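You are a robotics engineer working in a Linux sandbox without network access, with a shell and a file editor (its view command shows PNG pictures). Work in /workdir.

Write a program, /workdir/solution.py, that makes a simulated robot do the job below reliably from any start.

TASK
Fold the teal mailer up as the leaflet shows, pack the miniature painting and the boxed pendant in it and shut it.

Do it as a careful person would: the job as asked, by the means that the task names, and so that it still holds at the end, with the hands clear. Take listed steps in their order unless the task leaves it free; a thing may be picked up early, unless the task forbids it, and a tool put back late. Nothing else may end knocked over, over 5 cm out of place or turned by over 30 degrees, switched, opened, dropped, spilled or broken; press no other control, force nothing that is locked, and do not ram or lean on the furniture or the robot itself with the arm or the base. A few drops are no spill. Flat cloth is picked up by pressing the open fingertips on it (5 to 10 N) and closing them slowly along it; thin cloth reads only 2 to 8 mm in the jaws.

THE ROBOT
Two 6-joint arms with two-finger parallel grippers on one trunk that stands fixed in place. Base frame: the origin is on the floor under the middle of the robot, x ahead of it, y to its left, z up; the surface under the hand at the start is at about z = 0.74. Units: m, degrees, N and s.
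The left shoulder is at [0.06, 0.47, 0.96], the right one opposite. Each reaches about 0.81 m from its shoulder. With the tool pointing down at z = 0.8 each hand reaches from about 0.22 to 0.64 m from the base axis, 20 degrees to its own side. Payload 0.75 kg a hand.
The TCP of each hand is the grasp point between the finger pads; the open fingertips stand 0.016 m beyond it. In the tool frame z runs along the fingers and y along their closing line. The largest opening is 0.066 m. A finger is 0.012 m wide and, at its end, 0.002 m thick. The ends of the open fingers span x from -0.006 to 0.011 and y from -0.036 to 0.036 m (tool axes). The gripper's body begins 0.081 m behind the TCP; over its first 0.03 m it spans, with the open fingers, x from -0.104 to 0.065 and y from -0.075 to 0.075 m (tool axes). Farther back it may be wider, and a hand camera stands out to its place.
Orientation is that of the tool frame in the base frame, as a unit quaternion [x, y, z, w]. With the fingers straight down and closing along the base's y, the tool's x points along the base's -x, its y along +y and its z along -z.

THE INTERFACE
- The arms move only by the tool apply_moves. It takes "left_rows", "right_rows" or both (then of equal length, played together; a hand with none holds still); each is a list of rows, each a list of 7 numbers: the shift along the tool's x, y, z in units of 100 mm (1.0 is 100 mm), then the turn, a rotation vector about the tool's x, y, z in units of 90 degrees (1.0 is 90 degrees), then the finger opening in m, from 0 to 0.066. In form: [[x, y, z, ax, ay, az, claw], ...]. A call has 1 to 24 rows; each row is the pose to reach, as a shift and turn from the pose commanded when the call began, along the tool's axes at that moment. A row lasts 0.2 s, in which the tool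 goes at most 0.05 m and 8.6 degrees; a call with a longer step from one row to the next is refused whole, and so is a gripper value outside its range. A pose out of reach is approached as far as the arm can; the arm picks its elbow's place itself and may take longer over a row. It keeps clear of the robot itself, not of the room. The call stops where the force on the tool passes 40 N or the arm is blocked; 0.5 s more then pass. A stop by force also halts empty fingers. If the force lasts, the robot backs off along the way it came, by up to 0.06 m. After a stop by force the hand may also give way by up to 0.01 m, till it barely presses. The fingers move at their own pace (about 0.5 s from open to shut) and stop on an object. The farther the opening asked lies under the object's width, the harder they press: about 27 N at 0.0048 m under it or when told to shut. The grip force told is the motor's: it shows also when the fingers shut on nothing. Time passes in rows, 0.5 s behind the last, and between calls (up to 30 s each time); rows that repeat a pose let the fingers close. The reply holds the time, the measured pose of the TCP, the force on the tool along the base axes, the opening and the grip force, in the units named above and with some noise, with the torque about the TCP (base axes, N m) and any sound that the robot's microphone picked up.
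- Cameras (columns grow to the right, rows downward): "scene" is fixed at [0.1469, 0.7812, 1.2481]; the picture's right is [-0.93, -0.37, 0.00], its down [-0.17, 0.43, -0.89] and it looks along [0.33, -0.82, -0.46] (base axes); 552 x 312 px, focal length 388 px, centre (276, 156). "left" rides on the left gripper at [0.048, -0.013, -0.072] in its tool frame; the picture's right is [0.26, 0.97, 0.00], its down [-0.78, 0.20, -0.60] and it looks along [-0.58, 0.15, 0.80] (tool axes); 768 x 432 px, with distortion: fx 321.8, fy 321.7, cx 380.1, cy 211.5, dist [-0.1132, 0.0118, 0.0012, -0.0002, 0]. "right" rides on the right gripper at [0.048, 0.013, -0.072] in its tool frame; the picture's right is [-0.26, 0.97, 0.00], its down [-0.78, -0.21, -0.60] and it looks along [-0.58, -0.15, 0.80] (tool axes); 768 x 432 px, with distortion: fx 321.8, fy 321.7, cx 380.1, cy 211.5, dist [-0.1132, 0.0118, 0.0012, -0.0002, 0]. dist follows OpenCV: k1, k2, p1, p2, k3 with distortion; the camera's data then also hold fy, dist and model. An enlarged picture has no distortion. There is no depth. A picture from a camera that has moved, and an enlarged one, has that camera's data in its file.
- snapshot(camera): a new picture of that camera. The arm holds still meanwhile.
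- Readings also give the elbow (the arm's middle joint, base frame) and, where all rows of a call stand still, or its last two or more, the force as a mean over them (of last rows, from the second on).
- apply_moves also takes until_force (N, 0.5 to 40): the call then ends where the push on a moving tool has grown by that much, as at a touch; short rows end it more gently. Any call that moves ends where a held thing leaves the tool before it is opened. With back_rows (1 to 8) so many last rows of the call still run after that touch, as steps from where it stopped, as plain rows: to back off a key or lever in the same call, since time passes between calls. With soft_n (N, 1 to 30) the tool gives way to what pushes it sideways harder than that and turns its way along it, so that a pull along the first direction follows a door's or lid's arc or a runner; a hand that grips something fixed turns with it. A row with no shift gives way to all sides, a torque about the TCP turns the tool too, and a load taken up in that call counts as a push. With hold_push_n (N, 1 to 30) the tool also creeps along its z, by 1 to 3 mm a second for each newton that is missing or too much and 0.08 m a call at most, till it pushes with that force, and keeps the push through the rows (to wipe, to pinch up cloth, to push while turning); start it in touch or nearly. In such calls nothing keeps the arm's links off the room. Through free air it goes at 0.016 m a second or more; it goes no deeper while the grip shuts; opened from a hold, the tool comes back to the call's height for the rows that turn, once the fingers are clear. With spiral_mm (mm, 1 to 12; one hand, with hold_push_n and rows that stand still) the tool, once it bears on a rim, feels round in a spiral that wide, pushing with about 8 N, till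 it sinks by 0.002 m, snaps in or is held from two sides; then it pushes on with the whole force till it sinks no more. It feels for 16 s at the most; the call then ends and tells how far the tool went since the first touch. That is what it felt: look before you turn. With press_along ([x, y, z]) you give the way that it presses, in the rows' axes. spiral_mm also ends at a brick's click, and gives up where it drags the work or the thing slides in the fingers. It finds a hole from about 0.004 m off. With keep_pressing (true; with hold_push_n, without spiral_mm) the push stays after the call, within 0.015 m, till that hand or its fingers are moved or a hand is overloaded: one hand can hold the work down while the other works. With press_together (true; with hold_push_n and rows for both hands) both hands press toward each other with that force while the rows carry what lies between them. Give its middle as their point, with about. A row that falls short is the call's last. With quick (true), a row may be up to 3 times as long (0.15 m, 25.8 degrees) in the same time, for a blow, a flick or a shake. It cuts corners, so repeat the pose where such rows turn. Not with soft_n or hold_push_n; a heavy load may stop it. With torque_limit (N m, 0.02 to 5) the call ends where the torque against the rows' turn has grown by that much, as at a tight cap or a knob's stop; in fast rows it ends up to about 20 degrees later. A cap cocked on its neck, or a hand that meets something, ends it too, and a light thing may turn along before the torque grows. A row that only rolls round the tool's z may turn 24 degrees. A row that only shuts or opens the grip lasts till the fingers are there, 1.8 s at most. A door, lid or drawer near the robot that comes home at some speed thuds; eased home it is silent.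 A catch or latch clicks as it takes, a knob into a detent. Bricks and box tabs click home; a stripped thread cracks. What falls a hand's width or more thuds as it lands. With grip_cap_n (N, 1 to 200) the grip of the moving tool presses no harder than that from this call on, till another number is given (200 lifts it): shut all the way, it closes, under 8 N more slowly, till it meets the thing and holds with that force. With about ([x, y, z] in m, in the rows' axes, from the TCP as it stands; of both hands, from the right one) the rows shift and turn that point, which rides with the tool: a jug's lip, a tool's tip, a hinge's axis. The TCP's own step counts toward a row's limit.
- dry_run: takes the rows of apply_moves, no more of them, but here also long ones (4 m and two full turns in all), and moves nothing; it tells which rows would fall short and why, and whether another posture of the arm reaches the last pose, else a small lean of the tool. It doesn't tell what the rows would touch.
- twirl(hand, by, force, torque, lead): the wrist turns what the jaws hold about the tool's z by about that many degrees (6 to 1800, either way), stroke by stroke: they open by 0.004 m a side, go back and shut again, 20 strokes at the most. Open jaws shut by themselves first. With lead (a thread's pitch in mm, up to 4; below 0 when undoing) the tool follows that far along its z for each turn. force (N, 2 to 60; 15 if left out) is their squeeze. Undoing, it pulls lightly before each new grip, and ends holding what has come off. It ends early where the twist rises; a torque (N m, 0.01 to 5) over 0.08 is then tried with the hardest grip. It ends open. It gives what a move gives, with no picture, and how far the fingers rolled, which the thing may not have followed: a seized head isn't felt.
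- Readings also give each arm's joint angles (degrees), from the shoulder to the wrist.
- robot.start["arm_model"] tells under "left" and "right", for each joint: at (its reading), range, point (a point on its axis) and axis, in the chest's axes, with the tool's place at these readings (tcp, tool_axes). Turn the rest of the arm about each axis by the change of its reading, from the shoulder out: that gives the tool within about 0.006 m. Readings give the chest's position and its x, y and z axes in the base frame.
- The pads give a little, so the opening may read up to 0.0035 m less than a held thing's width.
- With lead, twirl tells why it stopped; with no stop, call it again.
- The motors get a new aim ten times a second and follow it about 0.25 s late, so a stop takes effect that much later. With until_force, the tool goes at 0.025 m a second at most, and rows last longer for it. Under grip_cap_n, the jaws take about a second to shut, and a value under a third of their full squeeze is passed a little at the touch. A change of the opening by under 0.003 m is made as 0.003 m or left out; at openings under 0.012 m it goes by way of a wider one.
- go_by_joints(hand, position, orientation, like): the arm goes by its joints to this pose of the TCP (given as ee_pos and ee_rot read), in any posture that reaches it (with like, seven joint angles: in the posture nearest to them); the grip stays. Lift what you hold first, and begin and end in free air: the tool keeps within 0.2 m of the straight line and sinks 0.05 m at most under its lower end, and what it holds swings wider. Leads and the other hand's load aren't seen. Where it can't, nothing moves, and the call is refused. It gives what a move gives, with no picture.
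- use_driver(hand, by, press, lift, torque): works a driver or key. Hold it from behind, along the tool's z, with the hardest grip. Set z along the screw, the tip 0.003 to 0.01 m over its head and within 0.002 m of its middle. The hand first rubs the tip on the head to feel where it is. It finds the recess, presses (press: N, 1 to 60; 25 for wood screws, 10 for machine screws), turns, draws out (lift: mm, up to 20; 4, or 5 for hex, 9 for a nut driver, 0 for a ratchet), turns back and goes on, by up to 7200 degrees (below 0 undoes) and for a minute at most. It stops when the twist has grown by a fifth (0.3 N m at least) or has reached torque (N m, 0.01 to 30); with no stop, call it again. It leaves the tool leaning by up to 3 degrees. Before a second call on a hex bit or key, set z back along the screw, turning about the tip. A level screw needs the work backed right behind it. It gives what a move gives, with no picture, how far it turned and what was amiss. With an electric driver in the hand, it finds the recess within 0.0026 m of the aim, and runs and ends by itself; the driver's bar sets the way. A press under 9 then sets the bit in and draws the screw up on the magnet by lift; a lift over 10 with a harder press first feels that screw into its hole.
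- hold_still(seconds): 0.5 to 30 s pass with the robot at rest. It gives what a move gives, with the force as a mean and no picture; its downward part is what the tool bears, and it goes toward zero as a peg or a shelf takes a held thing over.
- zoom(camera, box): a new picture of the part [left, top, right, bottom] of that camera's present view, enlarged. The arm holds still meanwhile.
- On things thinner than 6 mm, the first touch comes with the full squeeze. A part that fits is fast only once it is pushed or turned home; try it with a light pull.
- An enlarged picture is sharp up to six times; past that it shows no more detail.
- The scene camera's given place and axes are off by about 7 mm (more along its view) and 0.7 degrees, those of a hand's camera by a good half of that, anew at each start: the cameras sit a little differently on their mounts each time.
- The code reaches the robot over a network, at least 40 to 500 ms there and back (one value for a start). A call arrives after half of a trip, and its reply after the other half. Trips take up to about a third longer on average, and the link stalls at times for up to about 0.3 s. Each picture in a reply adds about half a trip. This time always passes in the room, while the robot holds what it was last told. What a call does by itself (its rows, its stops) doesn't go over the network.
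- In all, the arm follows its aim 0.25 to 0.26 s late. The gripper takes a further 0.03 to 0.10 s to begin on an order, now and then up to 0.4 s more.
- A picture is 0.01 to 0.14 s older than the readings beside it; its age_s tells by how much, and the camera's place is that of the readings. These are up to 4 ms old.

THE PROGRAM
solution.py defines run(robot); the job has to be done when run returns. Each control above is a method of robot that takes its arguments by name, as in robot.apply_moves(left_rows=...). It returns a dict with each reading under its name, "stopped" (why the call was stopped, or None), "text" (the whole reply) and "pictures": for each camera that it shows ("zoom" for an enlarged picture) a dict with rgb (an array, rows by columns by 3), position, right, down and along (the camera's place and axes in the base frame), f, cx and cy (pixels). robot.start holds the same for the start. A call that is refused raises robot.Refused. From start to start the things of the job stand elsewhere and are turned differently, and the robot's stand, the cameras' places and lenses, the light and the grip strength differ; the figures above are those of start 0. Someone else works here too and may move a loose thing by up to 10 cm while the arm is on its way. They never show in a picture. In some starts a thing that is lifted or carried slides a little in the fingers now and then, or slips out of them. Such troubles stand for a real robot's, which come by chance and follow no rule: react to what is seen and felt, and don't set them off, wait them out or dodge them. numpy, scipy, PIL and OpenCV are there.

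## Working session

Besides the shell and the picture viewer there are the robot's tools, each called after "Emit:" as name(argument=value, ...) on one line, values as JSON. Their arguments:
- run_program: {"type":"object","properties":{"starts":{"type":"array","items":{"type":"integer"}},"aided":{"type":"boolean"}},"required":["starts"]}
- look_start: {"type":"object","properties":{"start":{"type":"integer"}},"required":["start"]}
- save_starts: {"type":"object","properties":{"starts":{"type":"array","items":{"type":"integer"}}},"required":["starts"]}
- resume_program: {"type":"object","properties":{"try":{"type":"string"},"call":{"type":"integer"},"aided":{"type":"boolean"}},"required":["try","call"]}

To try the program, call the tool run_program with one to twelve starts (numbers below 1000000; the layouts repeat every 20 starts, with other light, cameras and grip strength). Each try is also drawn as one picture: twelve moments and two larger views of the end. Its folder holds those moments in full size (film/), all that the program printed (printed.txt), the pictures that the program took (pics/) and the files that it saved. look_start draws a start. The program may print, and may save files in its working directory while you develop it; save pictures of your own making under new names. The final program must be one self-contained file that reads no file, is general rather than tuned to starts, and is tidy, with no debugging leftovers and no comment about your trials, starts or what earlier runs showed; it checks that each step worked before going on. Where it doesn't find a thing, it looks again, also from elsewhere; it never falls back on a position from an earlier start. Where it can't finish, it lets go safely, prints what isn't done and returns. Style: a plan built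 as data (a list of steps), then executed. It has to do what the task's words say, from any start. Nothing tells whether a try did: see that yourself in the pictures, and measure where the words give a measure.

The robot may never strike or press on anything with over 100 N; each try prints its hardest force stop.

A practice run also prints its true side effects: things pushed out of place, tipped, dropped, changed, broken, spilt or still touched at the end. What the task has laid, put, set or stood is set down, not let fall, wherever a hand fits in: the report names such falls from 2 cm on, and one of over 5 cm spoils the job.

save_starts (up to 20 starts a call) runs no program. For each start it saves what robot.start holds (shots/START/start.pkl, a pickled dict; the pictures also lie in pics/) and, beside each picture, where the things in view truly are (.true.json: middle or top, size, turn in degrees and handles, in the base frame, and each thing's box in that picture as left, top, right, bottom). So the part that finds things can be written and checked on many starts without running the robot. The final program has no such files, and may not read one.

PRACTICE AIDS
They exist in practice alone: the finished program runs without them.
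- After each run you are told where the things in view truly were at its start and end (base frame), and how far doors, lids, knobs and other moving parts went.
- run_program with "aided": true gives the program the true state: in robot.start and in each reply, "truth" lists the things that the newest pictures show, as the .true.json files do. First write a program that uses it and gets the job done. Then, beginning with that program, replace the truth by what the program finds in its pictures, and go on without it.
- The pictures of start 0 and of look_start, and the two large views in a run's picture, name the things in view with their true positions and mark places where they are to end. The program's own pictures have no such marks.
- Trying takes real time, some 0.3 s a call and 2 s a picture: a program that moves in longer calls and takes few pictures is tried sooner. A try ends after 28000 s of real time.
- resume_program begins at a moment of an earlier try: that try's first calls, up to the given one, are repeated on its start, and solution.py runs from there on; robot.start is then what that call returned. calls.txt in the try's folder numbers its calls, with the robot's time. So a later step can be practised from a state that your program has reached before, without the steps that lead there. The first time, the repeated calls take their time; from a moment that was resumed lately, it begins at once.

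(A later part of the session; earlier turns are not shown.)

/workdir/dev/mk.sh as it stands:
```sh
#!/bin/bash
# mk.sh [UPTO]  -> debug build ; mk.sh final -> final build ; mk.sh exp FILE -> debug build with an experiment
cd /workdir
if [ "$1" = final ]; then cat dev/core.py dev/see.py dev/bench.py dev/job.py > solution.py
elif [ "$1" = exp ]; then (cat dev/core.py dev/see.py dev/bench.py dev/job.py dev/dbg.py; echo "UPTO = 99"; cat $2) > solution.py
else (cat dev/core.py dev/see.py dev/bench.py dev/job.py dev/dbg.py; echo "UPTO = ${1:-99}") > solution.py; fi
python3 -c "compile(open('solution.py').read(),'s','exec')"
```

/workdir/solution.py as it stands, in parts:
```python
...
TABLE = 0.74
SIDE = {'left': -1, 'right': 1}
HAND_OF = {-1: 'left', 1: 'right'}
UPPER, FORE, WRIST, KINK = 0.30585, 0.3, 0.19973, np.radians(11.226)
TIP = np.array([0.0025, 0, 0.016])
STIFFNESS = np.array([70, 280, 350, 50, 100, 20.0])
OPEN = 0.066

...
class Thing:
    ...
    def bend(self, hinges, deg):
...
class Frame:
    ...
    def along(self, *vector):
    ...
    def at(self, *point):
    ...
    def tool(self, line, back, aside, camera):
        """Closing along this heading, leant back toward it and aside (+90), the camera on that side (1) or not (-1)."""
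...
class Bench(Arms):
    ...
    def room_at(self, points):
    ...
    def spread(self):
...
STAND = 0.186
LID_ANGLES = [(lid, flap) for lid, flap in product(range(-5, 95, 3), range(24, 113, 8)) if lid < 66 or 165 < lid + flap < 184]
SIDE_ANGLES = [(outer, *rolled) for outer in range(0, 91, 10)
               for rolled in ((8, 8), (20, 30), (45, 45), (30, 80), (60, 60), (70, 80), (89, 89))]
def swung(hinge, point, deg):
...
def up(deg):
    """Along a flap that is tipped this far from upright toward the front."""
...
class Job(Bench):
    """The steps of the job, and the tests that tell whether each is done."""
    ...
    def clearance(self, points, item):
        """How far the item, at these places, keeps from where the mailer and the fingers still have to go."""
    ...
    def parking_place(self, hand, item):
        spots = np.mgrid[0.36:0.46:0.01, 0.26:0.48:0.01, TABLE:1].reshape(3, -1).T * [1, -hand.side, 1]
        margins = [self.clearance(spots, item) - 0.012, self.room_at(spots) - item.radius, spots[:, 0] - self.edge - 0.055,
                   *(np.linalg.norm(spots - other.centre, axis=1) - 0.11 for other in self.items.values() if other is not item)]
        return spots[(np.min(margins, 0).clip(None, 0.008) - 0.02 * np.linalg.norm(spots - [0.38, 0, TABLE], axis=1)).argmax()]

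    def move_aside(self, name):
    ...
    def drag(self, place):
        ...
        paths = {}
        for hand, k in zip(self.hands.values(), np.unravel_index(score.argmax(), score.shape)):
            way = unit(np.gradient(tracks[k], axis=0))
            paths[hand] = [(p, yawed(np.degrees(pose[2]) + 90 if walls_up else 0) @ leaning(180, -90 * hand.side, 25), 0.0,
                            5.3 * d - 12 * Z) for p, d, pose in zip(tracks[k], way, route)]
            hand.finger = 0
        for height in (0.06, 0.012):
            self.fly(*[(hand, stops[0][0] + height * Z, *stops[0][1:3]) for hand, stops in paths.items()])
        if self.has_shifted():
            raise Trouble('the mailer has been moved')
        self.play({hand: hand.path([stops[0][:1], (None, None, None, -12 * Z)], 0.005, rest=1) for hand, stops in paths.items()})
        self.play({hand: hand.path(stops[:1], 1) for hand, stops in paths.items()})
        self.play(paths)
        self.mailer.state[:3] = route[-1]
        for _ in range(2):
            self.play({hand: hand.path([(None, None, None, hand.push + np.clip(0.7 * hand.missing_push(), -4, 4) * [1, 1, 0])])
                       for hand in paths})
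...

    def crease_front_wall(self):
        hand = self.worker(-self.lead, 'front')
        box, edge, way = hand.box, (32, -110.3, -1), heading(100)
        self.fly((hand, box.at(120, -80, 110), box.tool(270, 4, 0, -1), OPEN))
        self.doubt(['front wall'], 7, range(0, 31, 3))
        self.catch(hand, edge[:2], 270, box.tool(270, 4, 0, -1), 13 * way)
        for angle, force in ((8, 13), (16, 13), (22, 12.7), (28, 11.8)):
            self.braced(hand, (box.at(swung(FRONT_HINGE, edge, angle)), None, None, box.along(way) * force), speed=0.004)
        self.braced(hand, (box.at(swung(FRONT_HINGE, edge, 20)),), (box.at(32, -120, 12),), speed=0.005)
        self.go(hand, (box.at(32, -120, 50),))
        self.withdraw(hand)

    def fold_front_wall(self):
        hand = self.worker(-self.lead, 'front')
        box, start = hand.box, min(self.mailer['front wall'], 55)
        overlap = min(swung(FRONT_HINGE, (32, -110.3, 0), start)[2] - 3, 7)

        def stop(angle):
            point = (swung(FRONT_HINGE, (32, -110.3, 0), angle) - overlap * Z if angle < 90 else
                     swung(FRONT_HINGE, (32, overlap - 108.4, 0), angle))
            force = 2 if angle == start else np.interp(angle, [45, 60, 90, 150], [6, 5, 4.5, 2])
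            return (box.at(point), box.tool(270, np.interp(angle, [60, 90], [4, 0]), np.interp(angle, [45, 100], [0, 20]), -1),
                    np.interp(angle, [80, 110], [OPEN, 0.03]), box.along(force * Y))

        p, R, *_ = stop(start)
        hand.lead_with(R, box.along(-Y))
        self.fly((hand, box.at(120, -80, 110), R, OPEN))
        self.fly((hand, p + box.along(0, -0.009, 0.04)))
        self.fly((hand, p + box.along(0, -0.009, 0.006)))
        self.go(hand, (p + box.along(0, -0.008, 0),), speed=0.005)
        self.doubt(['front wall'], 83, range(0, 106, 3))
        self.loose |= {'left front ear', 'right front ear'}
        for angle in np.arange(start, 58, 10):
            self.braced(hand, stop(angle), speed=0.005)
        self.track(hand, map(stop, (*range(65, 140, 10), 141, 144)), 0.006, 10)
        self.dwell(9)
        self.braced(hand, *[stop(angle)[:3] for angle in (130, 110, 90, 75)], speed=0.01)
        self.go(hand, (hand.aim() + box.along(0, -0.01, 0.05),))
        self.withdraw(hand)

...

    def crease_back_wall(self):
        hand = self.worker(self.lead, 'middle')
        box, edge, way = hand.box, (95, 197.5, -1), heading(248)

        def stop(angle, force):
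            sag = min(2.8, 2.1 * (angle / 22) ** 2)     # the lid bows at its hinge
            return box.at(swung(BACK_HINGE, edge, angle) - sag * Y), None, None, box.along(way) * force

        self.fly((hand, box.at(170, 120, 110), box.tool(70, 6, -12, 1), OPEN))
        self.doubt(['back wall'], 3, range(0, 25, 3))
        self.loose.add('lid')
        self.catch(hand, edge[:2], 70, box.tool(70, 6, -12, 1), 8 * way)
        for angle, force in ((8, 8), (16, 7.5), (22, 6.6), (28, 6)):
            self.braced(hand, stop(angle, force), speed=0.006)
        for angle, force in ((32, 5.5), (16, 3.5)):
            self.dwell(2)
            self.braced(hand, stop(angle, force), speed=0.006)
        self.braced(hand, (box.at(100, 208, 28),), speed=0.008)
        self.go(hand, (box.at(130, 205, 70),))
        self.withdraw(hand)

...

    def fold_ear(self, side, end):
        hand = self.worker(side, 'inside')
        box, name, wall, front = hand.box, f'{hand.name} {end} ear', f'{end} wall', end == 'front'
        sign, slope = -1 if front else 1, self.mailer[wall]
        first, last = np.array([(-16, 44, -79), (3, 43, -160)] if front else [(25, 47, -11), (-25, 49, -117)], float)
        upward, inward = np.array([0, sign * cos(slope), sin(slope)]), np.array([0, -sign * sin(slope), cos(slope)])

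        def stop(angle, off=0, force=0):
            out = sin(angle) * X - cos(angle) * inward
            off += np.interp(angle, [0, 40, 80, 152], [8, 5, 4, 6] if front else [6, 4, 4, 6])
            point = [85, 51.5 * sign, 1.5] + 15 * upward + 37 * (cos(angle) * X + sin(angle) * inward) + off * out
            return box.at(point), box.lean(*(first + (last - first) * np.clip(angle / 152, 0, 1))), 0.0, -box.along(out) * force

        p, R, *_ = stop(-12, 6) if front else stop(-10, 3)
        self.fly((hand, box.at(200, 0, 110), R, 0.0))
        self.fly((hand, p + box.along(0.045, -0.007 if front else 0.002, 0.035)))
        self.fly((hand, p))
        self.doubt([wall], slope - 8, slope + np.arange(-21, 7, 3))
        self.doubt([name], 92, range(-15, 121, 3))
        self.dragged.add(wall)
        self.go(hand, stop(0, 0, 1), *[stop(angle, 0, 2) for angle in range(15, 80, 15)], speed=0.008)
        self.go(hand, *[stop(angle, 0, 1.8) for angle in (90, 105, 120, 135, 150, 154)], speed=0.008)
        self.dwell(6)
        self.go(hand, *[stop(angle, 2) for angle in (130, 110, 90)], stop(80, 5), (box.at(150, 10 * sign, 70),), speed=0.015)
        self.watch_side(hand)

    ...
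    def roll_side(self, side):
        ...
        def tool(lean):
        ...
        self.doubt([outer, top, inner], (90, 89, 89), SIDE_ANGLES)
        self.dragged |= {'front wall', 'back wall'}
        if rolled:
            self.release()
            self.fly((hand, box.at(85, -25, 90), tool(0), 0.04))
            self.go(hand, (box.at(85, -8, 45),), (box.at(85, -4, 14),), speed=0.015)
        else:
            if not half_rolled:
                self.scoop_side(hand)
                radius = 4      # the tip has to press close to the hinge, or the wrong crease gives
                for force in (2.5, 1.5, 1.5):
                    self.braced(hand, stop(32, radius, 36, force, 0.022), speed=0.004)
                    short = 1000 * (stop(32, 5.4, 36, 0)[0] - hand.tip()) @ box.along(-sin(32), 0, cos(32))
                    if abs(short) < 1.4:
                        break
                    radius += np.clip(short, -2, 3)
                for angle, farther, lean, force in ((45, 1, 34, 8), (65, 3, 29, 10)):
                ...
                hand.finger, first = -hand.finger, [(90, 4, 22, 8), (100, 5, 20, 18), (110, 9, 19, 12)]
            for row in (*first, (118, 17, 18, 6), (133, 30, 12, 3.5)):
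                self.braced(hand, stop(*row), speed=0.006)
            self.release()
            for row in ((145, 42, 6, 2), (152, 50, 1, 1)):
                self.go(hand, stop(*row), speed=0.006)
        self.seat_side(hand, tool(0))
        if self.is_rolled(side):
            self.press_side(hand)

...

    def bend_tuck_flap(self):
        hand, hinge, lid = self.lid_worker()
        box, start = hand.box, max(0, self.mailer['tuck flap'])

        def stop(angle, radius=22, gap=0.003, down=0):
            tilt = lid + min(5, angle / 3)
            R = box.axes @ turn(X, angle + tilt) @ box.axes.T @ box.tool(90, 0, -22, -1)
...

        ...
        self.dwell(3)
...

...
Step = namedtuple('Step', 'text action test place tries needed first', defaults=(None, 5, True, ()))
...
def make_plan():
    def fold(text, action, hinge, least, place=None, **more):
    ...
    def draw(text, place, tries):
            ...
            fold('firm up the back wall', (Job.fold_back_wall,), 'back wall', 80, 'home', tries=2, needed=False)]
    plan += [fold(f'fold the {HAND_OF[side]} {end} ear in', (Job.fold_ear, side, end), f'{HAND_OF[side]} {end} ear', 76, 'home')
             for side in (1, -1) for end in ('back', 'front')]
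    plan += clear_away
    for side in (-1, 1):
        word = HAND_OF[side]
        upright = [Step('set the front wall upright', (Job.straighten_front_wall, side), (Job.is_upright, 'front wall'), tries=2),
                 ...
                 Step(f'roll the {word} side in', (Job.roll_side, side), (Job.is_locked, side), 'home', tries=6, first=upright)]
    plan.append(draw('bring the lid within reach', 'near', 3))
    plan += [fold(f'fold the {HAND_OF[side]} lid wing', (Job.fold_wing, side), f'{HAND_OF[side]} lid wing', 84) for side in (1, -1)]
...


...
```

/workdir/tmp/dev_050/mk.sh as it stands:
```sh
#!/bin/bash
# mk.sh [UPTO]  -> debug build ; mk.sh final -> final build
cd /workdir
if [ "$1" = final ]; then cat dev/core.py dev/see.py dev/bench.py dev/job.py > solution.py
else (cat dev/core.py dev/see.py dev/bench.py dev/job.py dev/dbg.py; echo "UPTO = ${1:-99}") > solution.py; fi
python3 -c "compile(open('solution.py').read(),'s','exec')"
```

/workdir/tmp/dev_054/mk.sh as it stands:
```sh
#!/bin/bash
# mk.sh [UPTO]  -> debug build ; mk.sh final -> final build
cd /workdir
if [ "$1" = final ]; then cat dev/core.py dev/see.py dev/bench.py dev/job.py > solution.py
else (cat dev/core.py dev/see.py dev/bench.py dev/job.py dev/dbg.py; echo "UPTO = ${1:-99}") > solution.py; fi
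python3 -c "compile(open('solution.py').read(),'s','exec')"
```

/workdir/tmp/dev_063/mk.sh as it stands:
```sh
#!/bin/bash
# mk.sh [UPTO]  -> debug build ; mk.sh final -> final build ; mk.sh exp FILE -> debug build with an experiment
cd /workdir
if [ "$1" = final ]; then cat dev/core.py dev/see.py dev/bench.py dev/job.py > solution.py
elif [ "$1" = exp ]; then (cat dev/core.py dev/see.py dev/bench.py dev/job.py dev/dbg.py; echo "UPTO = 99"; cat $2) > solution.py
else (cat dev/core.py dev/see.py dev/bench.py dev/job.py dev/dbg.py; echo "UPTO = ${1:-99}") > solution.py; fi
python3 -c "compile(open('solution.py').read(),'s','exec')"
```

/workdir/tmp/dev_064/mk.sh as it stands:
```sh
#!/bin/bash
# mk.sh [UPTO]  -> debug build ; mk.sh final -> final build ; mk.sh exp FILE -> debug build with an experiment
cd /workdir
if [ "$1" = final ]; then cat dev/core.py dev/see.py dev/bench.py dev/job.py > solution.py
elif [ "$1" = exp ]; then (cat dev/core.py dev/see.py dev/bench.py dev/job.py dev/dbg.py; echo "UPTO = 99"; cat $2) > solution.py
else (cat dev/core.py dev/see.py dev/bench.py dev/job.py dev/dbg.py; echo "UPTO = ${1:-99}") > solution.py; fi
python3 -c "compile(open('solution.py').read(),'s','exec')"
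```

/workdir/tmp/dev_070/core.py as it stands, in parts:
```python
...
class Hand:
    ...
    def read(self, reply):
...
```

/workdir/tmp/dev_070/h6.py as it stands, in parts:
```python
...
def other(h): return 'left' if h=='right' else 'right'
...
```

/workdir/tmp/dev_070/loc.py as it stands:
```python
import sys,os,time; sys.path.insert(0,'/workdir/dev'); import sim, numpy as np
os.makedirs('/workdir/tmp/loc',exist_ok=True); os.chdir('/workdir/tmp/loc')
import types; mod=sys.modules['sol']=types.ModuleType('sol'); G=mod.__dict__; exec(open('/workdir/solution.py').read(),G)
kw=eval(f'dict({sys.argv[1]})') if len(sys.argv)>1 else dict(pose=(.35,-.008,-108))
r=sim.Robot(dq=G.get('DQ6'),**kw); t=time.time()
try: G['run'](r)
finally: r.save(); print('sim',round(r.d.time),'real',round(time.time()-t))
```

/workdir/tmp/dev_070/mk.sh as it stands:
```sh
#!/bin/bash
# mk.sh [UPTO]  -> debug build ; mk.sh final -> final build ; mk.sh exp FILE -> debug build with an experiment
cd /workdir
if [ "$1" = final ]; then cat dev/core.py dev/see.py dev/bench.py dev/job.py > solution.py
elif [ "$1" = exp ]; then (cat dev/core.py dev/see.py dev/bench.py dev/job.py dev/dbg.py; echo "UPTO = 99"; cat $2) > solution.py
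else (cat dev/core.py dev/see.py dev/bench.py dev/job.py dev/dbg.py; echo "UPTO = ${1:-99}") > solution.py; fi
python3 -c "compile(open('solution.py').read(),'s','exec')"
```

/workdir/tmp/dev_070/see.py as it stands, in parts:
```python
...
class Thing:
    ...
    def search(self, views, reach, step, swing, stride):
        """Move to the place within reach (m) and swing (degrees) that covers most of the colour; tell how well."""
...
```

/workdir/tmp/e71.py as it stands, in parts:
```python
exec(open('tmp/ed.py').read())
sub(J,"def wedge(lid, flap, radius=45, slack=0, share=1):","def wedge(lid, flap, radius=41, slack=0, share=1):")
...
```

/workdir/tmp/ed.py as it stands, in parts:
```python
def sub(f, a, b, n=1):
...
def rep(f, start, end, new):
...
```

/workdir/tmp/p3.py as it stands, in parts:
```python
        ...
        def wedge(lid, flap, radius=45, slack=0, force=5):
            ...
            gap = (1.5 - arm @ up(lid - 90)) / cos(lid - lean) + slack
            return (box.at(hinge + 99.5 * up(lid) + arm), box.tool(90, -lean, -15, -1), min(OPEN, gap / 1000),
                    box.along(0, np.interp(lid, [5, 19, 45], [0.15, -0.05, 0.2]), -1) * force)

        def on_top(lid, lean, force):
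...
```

```bash
cd /workdir; cat dev/see.py
```

```text
def rectangle(x0, x1, y0, y1):
    return [(x0, y0), (x1, y0), (x1, y1), (x0, y1)]


def mailer_parts():
    """name: (parent, a point of the hinge, its axis, outline), in mm on the flat blank; x to its right, y to its lid."""
    tuck = [(72.4, 209.1), (72.4, 238), (70, 251), (63, 259), (52, 263)]
    parts = {'base': (None, None, None, rectangle(-89.1, 89.1, -52.2, 52.4)),
             'front wall': ('base', (0, -51.4), (-1, 0), rectangle(-85.8, 85.8, -110.4, -50.6)),
             'back wall': ('base', (0, 51.6), (1, 0), rectangle(-85.8, 85.8, 50.8, 111.2)),
             'lid': ('back wall', (0, 110.4), (1, 0), rectangle(-78, 78, 109.6, 210.7)),
             'tuck flap': ('lid', (0, 209.9), (1, 0), tuck + [(-x, y) for x, y in tuck[::-1]])}
    ear = [(84.2, 54.3), (130, 54.3), (132.6, 57.5), (132.6, 93), (106.5, 107), (84.2, 108.5)]
    for side, word in HAND_OF.items():
        for name, parent, x, outline in (
                ('front ear', 'front wall', 85, [(x, -y) for x, y in ear]),
                ('back ear', 'back wall', 85, ear),
                ('outer wall', 'base', 88.3, rectangle(87.5, 148, -53, 53)),
                ('wall top', f'{word} outer wall', 147.2, rectangle(146.4, 155, -49, 49)),
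                ('inner wall', f'{word} wall top', 154.2, [(153.4, -48.7), (211.1, -46), (211.1, 46), (153.4, 48.7)]),
                ('lid wing', 'lid', 77.2, [(76.4, 112), (90, 115), (100, 121.6), (110, 131.5), (120, 144.5),
                                           (126.9, 155), (126.9, 185.5), (76.4, 204.3)])):
            parts[f'{word} {name}'] = (parent, (side * x, 0), (0, -side), [(side * x, y) for x, y in outline])
    return parts


def teal(r, g, b):
    return (g - r > 0.1 * (g + r) + 10) & (b < 1.3 * g) & (g < 1.4 * b), g - r


def purple(r, g, b):
    """The painting's colour, and the pale patches amid it."""
    level = (b - g + np.minimum(r - g, 0)) / (b + g + 20)
    amid = cv2.blur(np.float32((level > 0.09) & (b > 1.05 * r)), (61, 61)) > 0.03
    mask = (level > 0.06) & (b > 0.97 * r) | amid & (level > 0.005) & (b > 110)
    return cv2.morphologyEx(np.uint8(mask), cv2.MORPH_OPEN, disc(3)) > 0, 300 * np.minimum(level, 0.12)


def pink(r, g, b):
    return (b - g > 0.02 * (b + g) + 3) & (r > 1.12 * g) & (r >= b), b - g


def disc(size):
    return cv2.getStructuringElement(cv2.MORPH_ELLIPSE, (size, size))


def unit(v):
    return v / np.maximum(np.linalg.norm(v, axis=-1, keepdims=True), 1e-12)


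def sample(image, uv, outside=0):
    flat = np.clip(uv.reshape(-1, 2), -9, 9999).astype(np.float32)
    out = [cv2.remap(image, part[None], None, cv2.INTER_LINEAR, borderValue=outside)[0]
           for part in np.split(flat, range(30000, len(flat), 30000)) if len(part)]
    return np.concatenate(out or [np.zeros(0)]).reshape(uv.shape[:-1])


class View:
    """A picture and where it was taken from."""

    def __init__(self, picture, trim, hand=None):
        self.picture, self.trim, self.side = picture, trim, hand.side if hand else 0
        self.q = hand.q if hand else None
        self.f = picture['f']
        self.slip = np.zeros(6)     # this picture's own shift and turn, beyond the trim
        self.rgb = cv2.GaussianBlur(np.asarray(picture['rgb'], np.float32), (0, 0), 0.7).transpose(2, 0, 1)
        r, g, b = self.rgb
        grey = ((abs(r - g) < 0.06 * (r + g) + 7) & (abs(g - b) < 0.08 * (g + b) + 7) & (r - b < 0.07 * (r + b) + 4)
                & (g < 125))
        self.machine = cv2.dilate(cv2.morphologyEx(grey.astype(np.uint8), cv2.MORPH_OPEN, disc(9)), disc(5)) > 0
        self.maps = {}
        self.settle()

    def settle(self, slip=None):
        """Work out the camera's place and axes, and how they change with its trim and slip."""
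        if slip is not None:
            self.slip[:] = slip
        place = np.array(self.picture['position'], float)
        axes = Rot.from_matrix(np.array([self.picture[k] for k in ('right', 'down', 'along')]).T).as_matrix()
        R, self.motion = np.eye(3), np.zeros((6, 18))
        if self.side:
            (p0, R0), (p, R, points, joints) = forward(self.side, self.q), chain(self.side, self.q, self.trim)
            place, axes = p + R @ R0.T @ (place - p0), R @ R0.T @ axes
            self.motion[:, :6] = np.c_[np.cross(joints, place - points), joints].T
            self.motion[:, 6:12] = np.eye(6)
            self.motion[:3, 9:12] = np.cross(np.eye(3), place - points[0]).T
        self.motion[:3, 12:15] = self.motion[3:, 15:] = R
        self.place = place + R @ self.trim[12:15] + self.slip[:3]
        self.axes = rotation(self.slip[3:]) @ rotation(R @ self.trim[15:]) @ axes

    def pixels(self, points):
        x, y, z = np.moveaxis((points - self.place) @ self.axes, -1, 0)
        x, y = x / np.maximum(z, 1e-3), y / np.maximum(z, 1e-3)
        k1, k2, p1, p2, k3 = self.picture.get('dist', np.zeros(5))
        r2 = np.minimum(x * x + y * y, 4)
        k = 1 + r2 * (k1 + r2 * (k2 + r2 * k3))
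        x, y = x * k + 2 * p1 * x * y + p2 * (r2 + 2 * x * x), y * k + p1 * (r2 + 2 * y * y) + 2 * p2 * x * y
        return np.stack([self.f * x + self.picture['cx'] - 0.5,
                         self.picture.get('fy', self.f) * y + self.picture['cy'] - 0.5], -1)

    def shows(self, colour):
        """Per pixel: 1 in this colour, -1 not, 0 where something may hide it; and the colour's slopes."""
        if colour not in self.maps:
            mask, level = colour(*self.rgb)
            hidden = self.machine
            if colour is not teal:
                mask = cv2.morphologyEx(mask.astype(np.uint8), cv2.MORPH_CLOSE, disc(9)) > 0
                if not self.side:
                    hidden = hidden | (cv2.dilate(np.uint8(teal(*self.rgb)[0]), disc(5)) > 0)
            self.maps[colour] = (np.where(mask, 1, np.where(hidden, 0, -1)).astype(np.float32),
                                 *(cv2.Sobel(level, cv2.CV_32F, *d) / 8 for d in ((1, 0), (0, 1))))
        return self.maps[colour]


class Thing:
    """Convex plates hinged to one another, standing on the table. State: x, y, yaw and each hinge's angle."""

    def __init__(self, name, colour, thickness, parts, cut=False):
        self.name, self.colour, self.parts, self.names = name, colour, parts, list(parts)
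        self.thickness, self.floor = thickness / 1000, TABLE
        self.state = np.zeros(2 + len(parts))
        self.lying = 0      # the part that lies flat on the table
        outlines = [cv2.convexHull(np.float32(part[3]))[:, 0].astype(float) / 1000 for part in parts.values()]

        def inside(p, outline):
            return cv2.pointPolygonTest(np.float32(outline * 1000), tuple(p * 1000), False) > 0

        self.moves = np.eye(len(parts), dtype=bool)     # [part, hinge]: whether that hinge carries that part
        self.planes, rims, face = [], [], []
        for i, (outline, (parent, *_)) in enumerate(zip(outlines, parts.values())):
            if parent:
                self.moves[i] |= self.moves[self.names.index(parent)]
            planes = [(0, 0, 1, self.thickness, 1), (0, 0, -1, 0, 1)]
            for a, b in zip(outline, np.roll(outline, -1, 0)):
                d, n = unit(b - a), max(1, round(np.linalg.norm(b - a) / (0.005 if cut else 0.002)))
                crease = any(inside((a + b) / 2, other) for other in outlines if other is not outline)
                planes.append((d[1], -d[0], 0, d[1] * a[0] - d[0] * a[1], crease or not cut))
                rims += [(i, *(a + (b - a) * (k + 0.5) / n), z, *d, 0) for k in range(n) for z in (0, self.thickness)]
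            self.planes.append(np.array(planes, float))
            step = 0.016 if cut else 0.008
            grid = np.mgrid[-0.3:0.3:step, -0.3:0.3:step].reshape(2, -1).T + step / 2
            grid = grid[(grid @ self.planes[i][2:, :2].T < self.planes[i][2:, 3]).all(1)]
            face += [(i, *p, z) for p in grid for z in ((self.thickness,) if cut else (0, self.thickness))]
        self.rims, self.face = np.array(rims), np.array(face)

    @property
    def centre(self):
        return np.array([*self.state[:2], self.floor])

    @property
    def yaw(self):
        return np.degrees(self.state[2])

    def __getitem__(self, name):
        return np.degrees(self.state[2 + self.names.index(name)])

    def bend(self, hinges, deg):
        self.state[[2 + self.names.index(name) for name in hinges]] = np.radians(deg)

    def point(self, name, x, y):
        """Where this point (mm on the flat blank) of that part's underside is."""
        return self.placed(np.array([[self.names.index(name), x / 1000, y / 1000, 0]]))[0]

    def frames(self):
        """Each part's axes and origin, and a point and the direction of its hinge (of the first: the upright)."""
        R, t, point, axis = [rot_z(self.state[2])], [self.centre], [self.centre], [np.array([0, 0, 1.0])]
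        for (parent, pivot, way, _), angle in zip(list(self.parts.values())[1:], self.state[3:]):
            k, pivot, way = self.names.index(parent), np.array([*np.divide(pivot, 1000), self.thickness / 2]), np.array([*way, 0.0])
            point.append(t[k] + R[k] @ pivot)
            axis.append(R[k] @ way)
            R.append(R[k] @ rotation(way * angle))
            t.append(point[-1] - R[-1] @ pivot)
        R, t, point, axis = map(np.array, (R, t, point, axis))
        if self.lying:
            back, pivot = R[0] @ R[self.lying].T, point[self.lying].copy()
            R, t = back @ R, (t - pivot) @ back.T + pivot
            point[1:], axis[1:] = (point[1:] - pivot) @ back.T + pivot, axis[1:] @ back.T
        return R, t, point, axis

    def placed(self, rows, frames=None):
        R, t, *_ = frames or self.frames()
        part = rows[:, 0].astype(int)
        return np.einsum('nij,nj->ni', R[part], rows[:, 1:4]) + t[part]

    def cast(self, origin, rays, frames):
        """How far each ray goes till it meets the thing, and whether it meets its colour there."""
        far, coloured = np.full(len(rays), 9.0), np.zeros(len(rays), bool)
        for planes, R, t in zip(self.planes, *frames[:2]):
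            normals = planes[:, :3] @ R.T
            toward = normals @ rays.T
            reach = (planes[:, 3] - 5e-5 - normals @ (origin - t))[:, None] / (toward + 1e-12)
            entries = np.where(toward < 0, reach, -np.inf)
            entry = entries.max(0)
            hit = (entry > 0) & (entry < far) & (entry < np.where(toward < 0, np.inf, reach).min(0))
            far[hit], coloured[hit] = entry[hit], planes[entries[:, hit].argmax(0), 4] > 0
        return far, coloured

    def match(self, view, radius, only=None, overlaps=True):
        """For the edges that this view should show: their parts, how many pixels off each is found (nan: not
        found), how that changes with the state and with the camera, and how uncertain it is."""
        frames, (shown, slope_u, slope_v) = self.frames(), view.shows(self.colour)
        rims = self.rims if only is None else self.rims[only[self.rims[:, 0].astype(int)]]
        points = self.placed(rims, frames)
        keep = sample(abs(shown), view.pixels(points)) > (0.5 if radius < 8 else -1)
        rims, points = rims[keep], points[keep]
        part, rays = rims[:, 0].astype(int), unit(points - view.place)
        far = np.linalg.norm(points - view.place, axis=1)
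        out = unit(np.cross(rays, np.einsum('nij,nj->ni', frames[0][part], rims[:, 4:])))
        probes = rays + out * np.array([0, -2.5, -0.8, 0.8, 2.5])[:, None, None] / view.f
        met, coloured = (a.reshape(5, -1) for a in self.cast(view.place, probes.reshape(-1, 3), frames))
        border = (coloured[1] == coloured[2]) & (coloured[2] != coloured[3]) & (coloured[3] == coloured[4])
        overlap = coloured[1] & coloured[4] & (abs(met[2] - met[3]) > 0.012) & (overlaps and radius < 8)
        keep = (met[0] > far - 0.001) & (border | overlap) & (far > 0.03)
        part, points, far, overlap, out = (a[keep] for a in (part, points, far, overlap, out * np.where(coloured[1], 1, -1)[:, None]))

        uv = view.pixels(points)
        way = view.pixels(points + out * far[:, None] / view.f) - uv
        steps = np.arange(-radius - 3, radius + 4)
        line = uv[:, None] + way[:, None] * steps[:, None]
        seen, gu, gv = (sample(image, line) for image in (shown, slope_u, slope_v))
        fall = -(gu * way[:, :1] + gv * way[:, 1:])
        fall[overlap] = abs(fall[overlap])
        before, peak, after = fall[:, 2:-4], fall[:, 3:-3], fall[:, 4:-2]
        sides = np.where(overlap[:, None], np.minimum(seen[:, :-6], seen[:, 6:]) > 0, (seen[:, 1:-5] > 0) & (seen[:, 5:-1] < -0.3))
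        found = ((peak >= before) & (peak > after) & (peak > 3) & sides
                 & (peak > 0.75 * np.hypot(gu, gv)[:, 3:-3] * np.linalg.norm(way, axis=1)[:, None]))
        offsets = steps[3:-3] + 0.5 * (before - after) / np.minimum(before - 2 * peak + after, -1e-6)
        nearest = np.where(found, abs(offsets), np.inf).argmin(1)
        offset = np.where(found.any(1), offsets[np.arange(len(uv)), nearest], np.nan)
        keep = found.any(1) | (abs(seen[:, radius:radius + 7]).min(1) > 0.01) & (abs(seen[:, radius:radius + 7]).mean(1) > 0.7)

        pull = out * view.f / far[:, None]
        moves = self.moves[part] - 1.0 * (self.moves[self.lying] & ~self.moves[0])
        by_turns = np.einsum('ni,nki->nk', pull, np.cross(frames[3], points[:, None] - frames[2])) * moves
        by_camera = -np.c_[pull, np.cross(points - view.place, pull)]
        noise = np.hypot(0.5 + 0.6 * overlap, 0.0005 * view.f / far)
        return [a[keep] for a in (part, offset, np.c_[pull[:, :2], by_turns], by_camera, noise)]

    def evidence(self, views, only=None, radius=3, overlaps=False):
        """How many border points are found where they should be, and how many are looked for."""
        matches = [self.match(view, radius, only, overlaps) for view in views]
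        return sum((abs(m[1]) < radius - 2 + 1.5 * m[4]).sum() for m in matches), sum(len(m[1]) for m in matches)

    def search(self, views, reach, step, swing, stride):
        """Move to the place within reach (m) and swing (degrees) that covers most of the colour; tell how well."""
        points = self.placed(self.face) - self.centre
        shifts = np.mgrid[-reach:reach + 1e-6:step, -reach:reach + 1e-6:step, 0:1].reshape(3, -1).T
        turns = np.arange(-swing, swing + 1e-6, stride)
        scores = np.array([sum(sample(view.shows(self.colour)[0],
                                      view.pixels(self.centre + shifts[:, None] + points @ yawed(a).T)).mean(1)
                               for view in views) for a in turns])
        scores -= 0.004 * ((shifts ** 2).sum(1) / reach ** 2 + (turns[:, None] / max(swing, 1)) ** 2)
        a, k = np.unravel_index(scores.argmax(), scores.shape)
        self.state[:3] += [*shifts[k, :2], np.radians(turns[a])]
        return scores.max()

    def cover(self, views):
        """The share of its faces, as far as they may be seen, that shows its colour."""
        seen = np.array([sample(view.shows(self.colour)[0], view.pixels(self.placed(self.face))) for view in views])
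        return (seen > 0.5).sum() / max(1, (abs(seen) > 0.5).sum())

    def carried(self, hinges):
        return self.moves[:, [self.names.index(name) for name in hinges]].any(1)

    def scan(self, views, hinges, options, only):
        """Give these hinges those of the angles that the pictures bear out best; in doubt, what they have."""
        scores, expected = [], [self[name] for name in hinges]
        for angles in options:
            self.bend(hinges, angles)
            good, tried = self.evidence(views, only, 4, overlaps=True)
            scores.append(good - 0.4 * tried - 0.12 * np.abs(np.subtract(angles, expected)).mean())
        self.bend(hinges, options[np.argmax(scores)])

    def fit(self, views, spread, radii, slip=(0.0006, 0.15), trims=(), only=None):
        """Fit the state (known to within spread) and these camera trims to the borders; tell the state's spread."""
        n = len(self.state)
        blocks = [self.state, *(trim for trim, _ in trims), *(view.slip for view in views)]
        means = np.r_[self.state, np.zeros(18 * len(trims) + 6 * len(views))]
        prior = np.r_[spread, *(s for _, s in trims), np.tile(np.repeat([slip[0], np.radians(slip[1])], 3), len(views))] ** -2.0
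        for radius in radii:
            rows = []
            for i, view in enumerate(views):
                _, offset, by_state, by_camera, noise = self.match(view, radius, only)
                J = np.zeros((len(offset), len(means)))
                J[:, :n] = by_state
                for k, (trim, _) in enumerate(trims):
                    if trim is view.trim:
                        J[:, n + 18 * k:][:, :18] = by_camera @ view.motion
                J[:, len(means) - 6 * len(views) + 6 * i:][:, :6] = by_camera
                rows.append(np.c_[offset, noise, J][np.isfinite(offset)])
            rows = np.concatenate(rows)
            offset, noise, J, change = rows[:, 0], rows[:, 1], rows[:, 2:], np.zeros(len(means))
            for tolerance in (radius, radius / 2, radius / 4, radius / 6, radius / 6):
                weight = 1 / (1 + ((offset - J @ change) / np.maximum(tolerance, noise)) ** 2) ** 2 / (2 * noise) ** 2
                information = J.T @ (J * weight[:, None]) + np.diag(prior)
                change = np.linalg.solve(information, J.T @ (weight * offset) + prior * (means - np.concatenate(blocks)))
            for block, part in zip(blocks, np.split(change, np.cumsum([len(b) for b in blocks]))):
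                block += part
            for view in views:
                view.settle()
        return np.sqrt(np.diag(np.linalg.inv(information))[:n])


class Item(Thing):
    """A small flat box, to be gripped across its width."""

    def __init__(self, name, colour, width, length, height):
        outline = rectangle(-width / 2, width / 2, -length / 2, length / 2)
        super().__init__(name, colour, height, {'body': (None, None, None, outline)})
        self.width, self.radius = width / 1000, np.hypot(width, length) / 2000
        self.symmetry = 90 if width == length else 180
```

```bash
cd /workdir; dev/mk.sh final; wc solution.py; python3 -m pyflakes solution.py 2>&1 | head; awk 'length>130' solution.py | wc -l; awk '{if(length>m)m=length} END{print m}' solution.py; grep -n "open(\|pickle\|truth\|import " solution.py; sed -n '/for grip, push in ((9, 10)/,/hand.finger, hand.gap, hand.goal = 0, 0.009/p' solution.py
```

```text
 1744 10914 90820 solution.py
python3.13: No module named pyflakes
9
143
2:import re
3:from collections import namedtuple
4:from contextlib import suppress
5:from itertools import cycle, product
7:import cv2
8:import numpy as np
9:from scipy.spatial.transform import Rotation as Rot
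        for grip, push in ((9, 10), (12, 17)):
            if self.clicks == clicks:
                lower = np.maximum(hand.tip() - 0.006 * Z, [-1, -1, TABLE + 0.008])
                self.go(hand, (lower, None, None, -push * Z), speed=0.002, rest=3, grip_cap_n=grip)
        self.go(hand, (None,))
        hand.finger, hand.gap, hand.goal = 0, 0.009, (hand.pose()[0], R)
```

```bash
cd /workdir; awk 'length>125 {print FILENAME":"FNR": "length}' dev/core.py dev/see.py dev/bench.py dev/job.py | tr '\n' ' '; echo; awk 'length>128 {print FILENAME":"FNR": "$0}' dev/core.py dev/see.py dev/bench.py dev/job.py; python3 - <<'E'
import ast,re,collections
s=open('solution.py').read(); t=ast.parse(s)
names=collections.Counter(re.findall(r'\w+',s))
for n in ast.walk(t):
    if isinstance(n,(ast.FunctionDef,ast.ClassDef)) and names[n.name]<2: print('unused def',n.name)
    if isinstance(n,ast.FunctionDef):
        st={x.id for x in ast.walk(n) if isinstance(x,ast.Name) and isinstance(x.ctx,ast.Store)}|{a.arg for a in n.args.args}
        ld={x.id for x in ast.walk(n) if isinstance(x,ast.Name) and isinstance(x.ctx,ast.Load)}
        u=st-ld-{'_','self'}
        if u: print('unused local',n.name,u)
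for n in t.body:
    if isinstance(n,ast.Assign):
        for x in ast.walk(n.targets[0]):
            if isinstance(x,ast.Name) and names[x.id]<2: print('unused global',x.id)
print([l.strip() for l in s.split('\n') if re.search(r'=\s*\w+\.fit\(|return \w+\.fit|= \w+\.search\(',l)])
E
```

```text
dev/see.py:170: 132 dev/see.py:216: 134 dev/see.py:226: 131 dev/see.py:232: 127 dev/see.py:281: 128 dev/bench.py:261: 129 dev/job.py:13: 126 dev/job.py:146: 128 dev/job.py:147: 127 dev/job.py:218: 129 dev/job.py:223: 127 dev/job.py:290: 132 dev/job.py:344: 127 dev/job.py:367: 126 dev/job.py:421: 127 dev/job.py:490: 128 dev/job.py:530: 132 dev/job.py:557: 143 dev/job.py:725: 133 dev/job.py:835: 127 dev/job.py:847: 128 dev/job.py:852: 130 dev/job.py:853: 127 dev/job.py:855: 140 dev/job.py:856: 128 dev/job.py:858: 132 
dev/see.py:170:             k, pivot, way = self.names.index(parent), np.array([*np.divide(pivot, 1000), self.thickness / 2]), np.array([*way, 0.0])
dev/see.py:216:         part, points, far, overlap, out = (a[keep] for a in (part, points, far, overlap, out * np.where(coloured[1], 1, -1)[:, None]))
dev/see.py:226:         sides = np.where(overlap[:, None], np.minimum(seen[:, :-6], seen[:, 6:]) > 0, (seen[:, 1:-5] > 0) & (seen[:, 5:-1] < -0.3))
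dev/bench.py:261:             alone = all(np.linalg.norm(item.centre - other.centre) > 0.035 for other in self.items.values() if other is not item)
dev/job.py:218:         self.play({hand: hand.path([stops[0][:1], (None, None, None, -12 * Z)], 0.005, rest=1) for hand, stops in paths.items()})
dev/job.py:290:             paths[holder] = [(holder.aim(), holder.goal[1], holder.gap, holder.push * Z - share @ push) for *_, push in paths[hand]]
dev/job.py:530:             point = swung(((88.3, 0, 60.4), -Y), (88.3, -4 - 3 * (angle > 120), 67.4), over) + radius * np.cross(out, Y) + 2.5 * out
dev/job.py:557:                 self.go(hand, (box.at(150, -4, 30),), (box.at(120, -4, 34),), (box.at(91, -4, 36), None, None, box.along(-2 * X)), speed=0.008)
dev/job.py:725:             return box.at(hinge + 99.5 * up(lid) + arm), box.tool(90, -lean, -15, -1), min(OPEN, gap / 1000), share * box.along(push)
dev/job.py:852:         upright = [Step('set the front wall upright', (Job.straighten_front_wall, side), (Job.is_upright, 'front wall'), tries=2),
dev/job.py:855:         plan += [Step(f'crease the {word} side', (Job.crease_side, side), (Job.is_lifted, f'{word} inner wall', side * 211, 0, 10), 'home'),
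dev/job.py:858:     plan += [fold(f'fold the {HAND_OF[side]} lid wing', (Job.fold_wing, side), f'{HAND_OF[side]} lid wing', 84) for side in (1, -1)]
unused def run
unused def __getitem__
unused local fit {'block'}
unused global SIDE
[]
```

```bash
cd /workdir; grep -n "\bSIDE\b" dev/dbg.py dev/off.py | head -3; cat > tmp/e72.py <<'E'
exec(open('tmp/ed.py').read())
sub(C,"SIDE = {'left': -1, 'right': 1}\n","")
sub(C,"UPPER, FORE, WRIST, KINK = 0.30585, 0.3, 0.19973, np.radians(11.226)\nTIP = np.array([0.0025, 0, 0.016])\nSTIFFNESS = np.array([70, 280, 350, 50, 100, 20.0])\n",
 "UPPER, FORE, WRIST, KINK = 0.30585, 0.3, 0.19973, np.radians(11.226)    # the arm's links\nTIP = np.array([0.0025, 0, 0.016])                                      # the fingertips, from the TCP\nSTIFFNESS = np.array([70, 280, 350, 50, 100, 20.0])                     # of the joints, in N m per radian\n")
sub(S,'''that covers most of the colour; tell how well."""''','''that covers most of the colour."""''')
sub(S,"        return scores.max()\n","")
sub(S,'''and these camera trims to the borders; tell the state's spread."""''','''and these camera trims to the borders."""''')
sub(S,"        return np.sqrt(np.diag(np.linalg.inv(information))[:n])\n","")
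sub(S,"""            k, pivot, way = self.names.index(parent), np.array([*np.divide(pivot, 1000), self.thickness / 2]), np.array([*way, 0.0])
""","""            k, way = self.names.index(parent), np.array([*way, 0.0])
            pivot = np.array([*np.divide(pivot, 1000), self.thickness / 2])
""")
sub(S,"""        part, points, far, overlap, out = (a[keep] for a in (part, points, far, overlap, out * np.where(coloured[1], 1, -1)[:, None]))
""","""        out = out * np.where(coloured[1], 1, -1)[:, None]
        part, points, far, overlap, out = (a[keep] for a in (part, points, far, overlap, out))
""")
sub(S,"np.minimum(seen[:, :-6], seen[:, 6:]) > 0, (seen[:, 1:-5]","np.minimum(seen[:, :-6], seen[:, 6:]) > 0,\n                         (seen[:, 1:-5]")
sub(S,"""        keep = found.any(1) | (abs(seen[:, radius:radius + 7]).min(1) > 0.01) & (abs(seen[:, radius:radius + 7]).mean(1) > 0.7)
""","""        visible = abs(seen[:, radius:radius + 7])
        keep = found.any(1) | (visible.min(1) > 0.01) & (visible.mean(1) > 0.7)
""")
sub(S,"""        prior = np.r_[spread, *(s for _, s in trims), np.tile(np.repeat([slip[0], np.radians(slip[1])], 3), len(views))] ** -2.0
""","""        slips = np.tile(np.repeat([slip[0], np.radians(slip[1])], 3), len(views))
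        prior = np.r_[spread, *(s for _, s in trims), slips] ** -2.0
""")
sub(B,"> 0.035 for other in self.items.values() if other is not item)","> 0.035\n                        for other in self.items.values() if other is not item)")
sub(J,"range(24, 113, 8)) if lid < 66","range(24, 113, 8))\n              if lid < 66")
sub(J,"0.005, rest=1) for hand, stops in paths.items()})","0.005, rest=1)\n                   for hand, stops in paths.items()})")
sub(J,"holder.push * Z - share @ push) for *_, push in paths[hand]]","holder.push * Z - share @ push)\n                             for *_, push in paths[hand]]")
sub(J,"""            point = swung(((88.3, 0, 60.4), -Y), (88.3, -4 - 3 * (angle > 120), 67.4), over) + radius * np.cross(out, Y) + 2.5 * out
""","""            hinge = swung(((88.3, 0, 60.4), -Y), (88.3, -4 - 3 * (angle > 120), 67.4), over)
            point = hinge + radius * np.cross(out, Y) + 2.5 * out
""")
sub(J,"(box.at(120, -4, 34),), (box.at(91, -4, 36), None","(box.at(120, -4, 34),),\n                        (box.at(91, -4, 36), None")
sub(J,"""            return box.at(hinge + 99.5 * up(lid) + arm), box.tool(90, -lean, -15, -1), min(OPEN, gap / 1000), share * box.along(push)
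""","""            return (box.at(hinge + 99.5 * up(lid) + arm), box.tool(90, -lean, -15, -1), min(OPEN, gap / 1000),
                    share * box.along(push))
""")
sub(J,"""        margins = [self.clearance(spots, item) - 0.012, self.room_at(spots) - item.radius, spots[:, 0] - self.edge - 0.055,
                   *(np.linalg.norm(spots - other.centre, axis=1) - 0.11 for other in self.items.values() if other is not item)]
        return spots[(np.min(margins, 0).clip(None, 0.008) - 0.02 * np.linalg.norm(spots - [0.38, 0, TABLE], axis=1)).argmax()]
""","""        others = [other.centre for other in self.items.values() if other is not item]
        margins = [self.clearance(spots, item) - 0.012, self.room_at(spots) - item.radius, spots[:, 0] - self.edge - 0.055,
                   *(np.linalg.norm(spots - other, axis=1) - 0.11 for other in others)]
        score = np.min(margins, 0).clip(None, 0.008) - 0.02 * np.linalg.norm(spots - [0.38, 0, TABLE], axis=1)
        return spots[score.argmax()]
""")
rep(J,"    for side in (-1, 1):\n        word = HAND_OF[side]","    plan.append(draw('bring the lid","""    for side, word in HAND_OF.items():
        upright = [Step(f'set the {wall} upright', (action, side), (Job.is_upright, wall), tries=2)
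                   for wall, action in (('front wall', Job.straighten_front_wall), ('back wall', Job.straighten_back_wall))]
        upright.append(Step('set the lid upright', (Job.straighten_lid, side), (Job.lid_is_clear,), tries=2 * (side > 0)))
        plan += [Step(f'crease the {word} side', (Job.crease_side, side),
                      (Job.is_lifted, f'{word} inner wall', side * 211, 0, 10), 'home'),
                 Step(f'roll the {word} side in', (Job.roll_side, side), (Job.is_locked, side), 'home', 6, first=upright)]
""")
sub(J,"f'{HAND_OF[side]} lid wing', 84) for side in (1, -1)]","f'{HAND_OF[side]} lid wing', 84)\n             for side in (1, -1)]")
sub(J,"""    plan += [fold(f'fold the {HAND_OF[side]} {end} ear in', (Job.fold_ear, side, end), f'{HAND_OF[side]} {end} ear', 76, 'home')
""","""    plan += [fold(f'fold the {HAND_OF[side]} {end} ear in', (Job.fold_ear, side, end),
                  f'{HAND_OF[side]} {end} ear', 76, 'home')
""")
doc={'survey':'Find the blank, calibrate the arms on it, then find the contents and map the table.',
 'has_shifted':'Look again, and tell whether the mailer lies elsewhere than was thought.',
 'crease_front_wall':'Push against the flat wall\'s edge till it buckles up and keeps a little of the bend.',
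 'fold_front_wall':'Bend the wall far past upright, so that it springs back to about upright.',
 'crease_back_wall':'Push against the lid wing\'s edge till back wall and lid keep a little off the table.',
 'fold_ear':'Sweep the ear round far past square, so that it springs back to about square.',
 'crease_side':'Push against the side\'s edge till its inner wall keeps off the table.',
 'scoop_side':'Get a finger under the side\'s raised edge and swing the side up.',
 'press_side':'Press on top of the double wall, to seat its tab fully.',
 'pack':'Set the item down in its place in the mailer; one that lies awkwardly is laid handy first.',
 'bend_tuck_flap':'Pinch the flap and turn it about its crease.'}
import re
s=open(J).read()
for k,v in doc.items():
    s,n=re.subn(rf'(    def {k}\(self[^\n]*\):\n)(?!        """)',lambda m:m[1]+f'        """{v}"""\n',s); assert n==1,k
open(J,'w').write(s)
E
python3 tmp/e72.py; dev/mk.sh; FROM=16 TO=22 python3 dev/loc.py "pose=(.364,0,-90),items=((.44,.26,-90),(.44,-.26,-90)),angles={'front wall':78,'back wall':78,'left front ear':92,'right front ear':92,'left back ear':92,'right back ear':92}" 2>&1 | cut -c1-150 | grep -v touch | tail -6; dev/mk.sh final; awk '{if(length>m)m=length} END{print m}' solution.py; sed -n '/^def make_plan/,$p' solution.py; head -20 solution.py
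```

```text
19 crease the left side True x1 [364 0 -90] bw=77 fw=78 lbe=92 lfe=92 liw=9 rbe=92 rfe=92
20 roll the left side in True x1 [368 3 -89] bw=80 fw=81 lbe=89 lfe=89 liw=85 low=88 lwt=78 rbe=92 rfe=92
21 crease the right side True x1 [368 3 -89] bw=80 fw=81 lbe=89 lfe=89 liw=85 low=88 lwt=78 rbe=92 rfe=92 riw=9
22 roll the right side in True x1 [370 -8 -89] bw=82 fw=83 lbe=89 lfe=89 liw=85 low=88 lwt=80 rbe=89 rfe=89 riw=84 row=88 rwt=82
step 22, 255 s, real 25 s; 
sim 255 real 25
128
def make_plan():
    def fold(text, action, hinge, least, place=None, **more):
        return Step(text, action, (Job.is_bent, hinge, least), place, **more)

    def draw(text, place, tries):
        return Step(text, (Job.drag, place), (Job.lies_at, place), tries=tries, needed=False)

    clear_away = [Step(f'move the {name} out of the way', (Job.move_aside, name), (Job.lies_ready, name)) for name in CONTENTS]
    plan = [Step('find the things', (Job.survey,), (lambda job: job.surveyed,)),
            *clear_away,
            draw('lay the mailer straight', 'flat', 7),
            fold('crease the front wall', (Job.crease_front_wall,), 'front wall', 3.5, 'flat'),
            fold('fold the front wall up', (Job.fold_front_wall,), 'front wall', 72, 'flat'),
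            fold('firm up the front wall', (Job.fold_front_wall,), 'front wall', 81, 'flat', tries=2, needed=False),
            Step('crease the back wall', (Job.crease_back_wall,), (Job.is_lifted, 'lid', 0, 197, 3), 'flat', needed=False),
            fold('lift the back wall', (Job.lift_back_wall,), 'back wall', 18, 'flat'),
            fold('fold the back wall up', (Job.fold_back_wall,), 'back wall', 68, 'flat'),
            draw('draw the mailer to the middle', 'home', 3),
            fold('firm up the back wall', (Job.fold_back_wall,), 'back wall', 80, 'home', tries=2, needed=False)]
    plan += [fold(f'fold the {HAND_OF[side]} {end} ear in', (Job.fold_ear, side, end),
                  f'{HAND_OF[side]} {end} ear', 76, 'home')
             for side in (1, -1) for end in ('back', 'front')]
    plan += clear_away
    for side, word in HAND_OF.items():
        upright = [Step(f'set the {wall} upright', (action, side), (Job.is_upright, wall), tries=2)
                   for wall, action in (('front wall', Job.straighten_front_wall), ('back wall', Job.straighten_back_wall))]
        upright.append(Step('set the lid upright', (Job.straighten_lid, side), (Job.lid_is_clear,), tries=2 * (side > 0)))
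        plan += [Step(f'crease the {word} side', (Job.crease_side, side),
                      (Job.is_lifted, f'{word} inner wall', side * 211, 0, 10), 'home'),
                 Step(f'roll the {word} side in', (Job.roll_side, side), (Job.is_locked, side), 'home', 6, first=upright)]
    plan.append(draw('bring the lid within reach', 'near', 3))
    plan += [fold(f'fold the {HAND_OF[side]} lid wing', (Job.fold_wing, side), f'{HAND_OF[side]} lid wing', 84)
             for side in (1, -1)]
    plan += [Step(f'pack the {name}', (Job.pack, name), (Job.is_packed, name), tries=7) for name in CONTENTS]
    return plan + [fold('bend the tuck flap', (Job.bend_tuck_flap,), 'tuck flap', 35),
                   Step('shut the lid', (Job.shut_lid,), (Job.is_shut,))]


def run(robot):
    job, plan = Job(robot), make_plan()
    for number, step in enumerate(plan):
        if not job.carry_out(step) and step.needed:
            try:
                job.recover()
            except (Trouble, robot.Refused) as trouble:
                print(f'The hands could not be drawn clear: {trouble}')
            print('Not done:', '; '.join(later.text for later in plan[number:] if later.needed))
            return
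    print('The mailer is folded, packed and shut.')
"""Folds a roll-end mailer, packs two things in it and shuts it, with two soft arms and three cameras."""
import re
from collections import namedtuple
from contextlib import suppress
from itertools import cycle, product

import cv2
import numpy as np
from scipy.spatial.transform import Rotation as Rot

TABLE = 0.74
HAND_OF = {-1: 'left', 1: 'right'}
UPPER, FORE, WRIST, KINK = 0.30585, 0.3, 0.19973, np.radians(11.226)    # the arm's links
TIP = np.array([0.0025, 0, 0.016])                                      # the fingertips, from the TCP
STIFFNESS = np.array([70, 280, 350, 50, 100, 20.0])                     # of the joints, in N m per radian
OPEN = 0.066


class Trouble(Exception):
    """A step cannot go on as planned."""
```

```bash
cd /workdir; rm -rf tmp/dev_071; cp -r dev tmp/dev_071; cp solution.py tmp/final_071.py; rm -f state.pkl; md5sum solution.py
```

```text
30bf29cf4763e3c432eaf5cb61930a0d  solution.py
```

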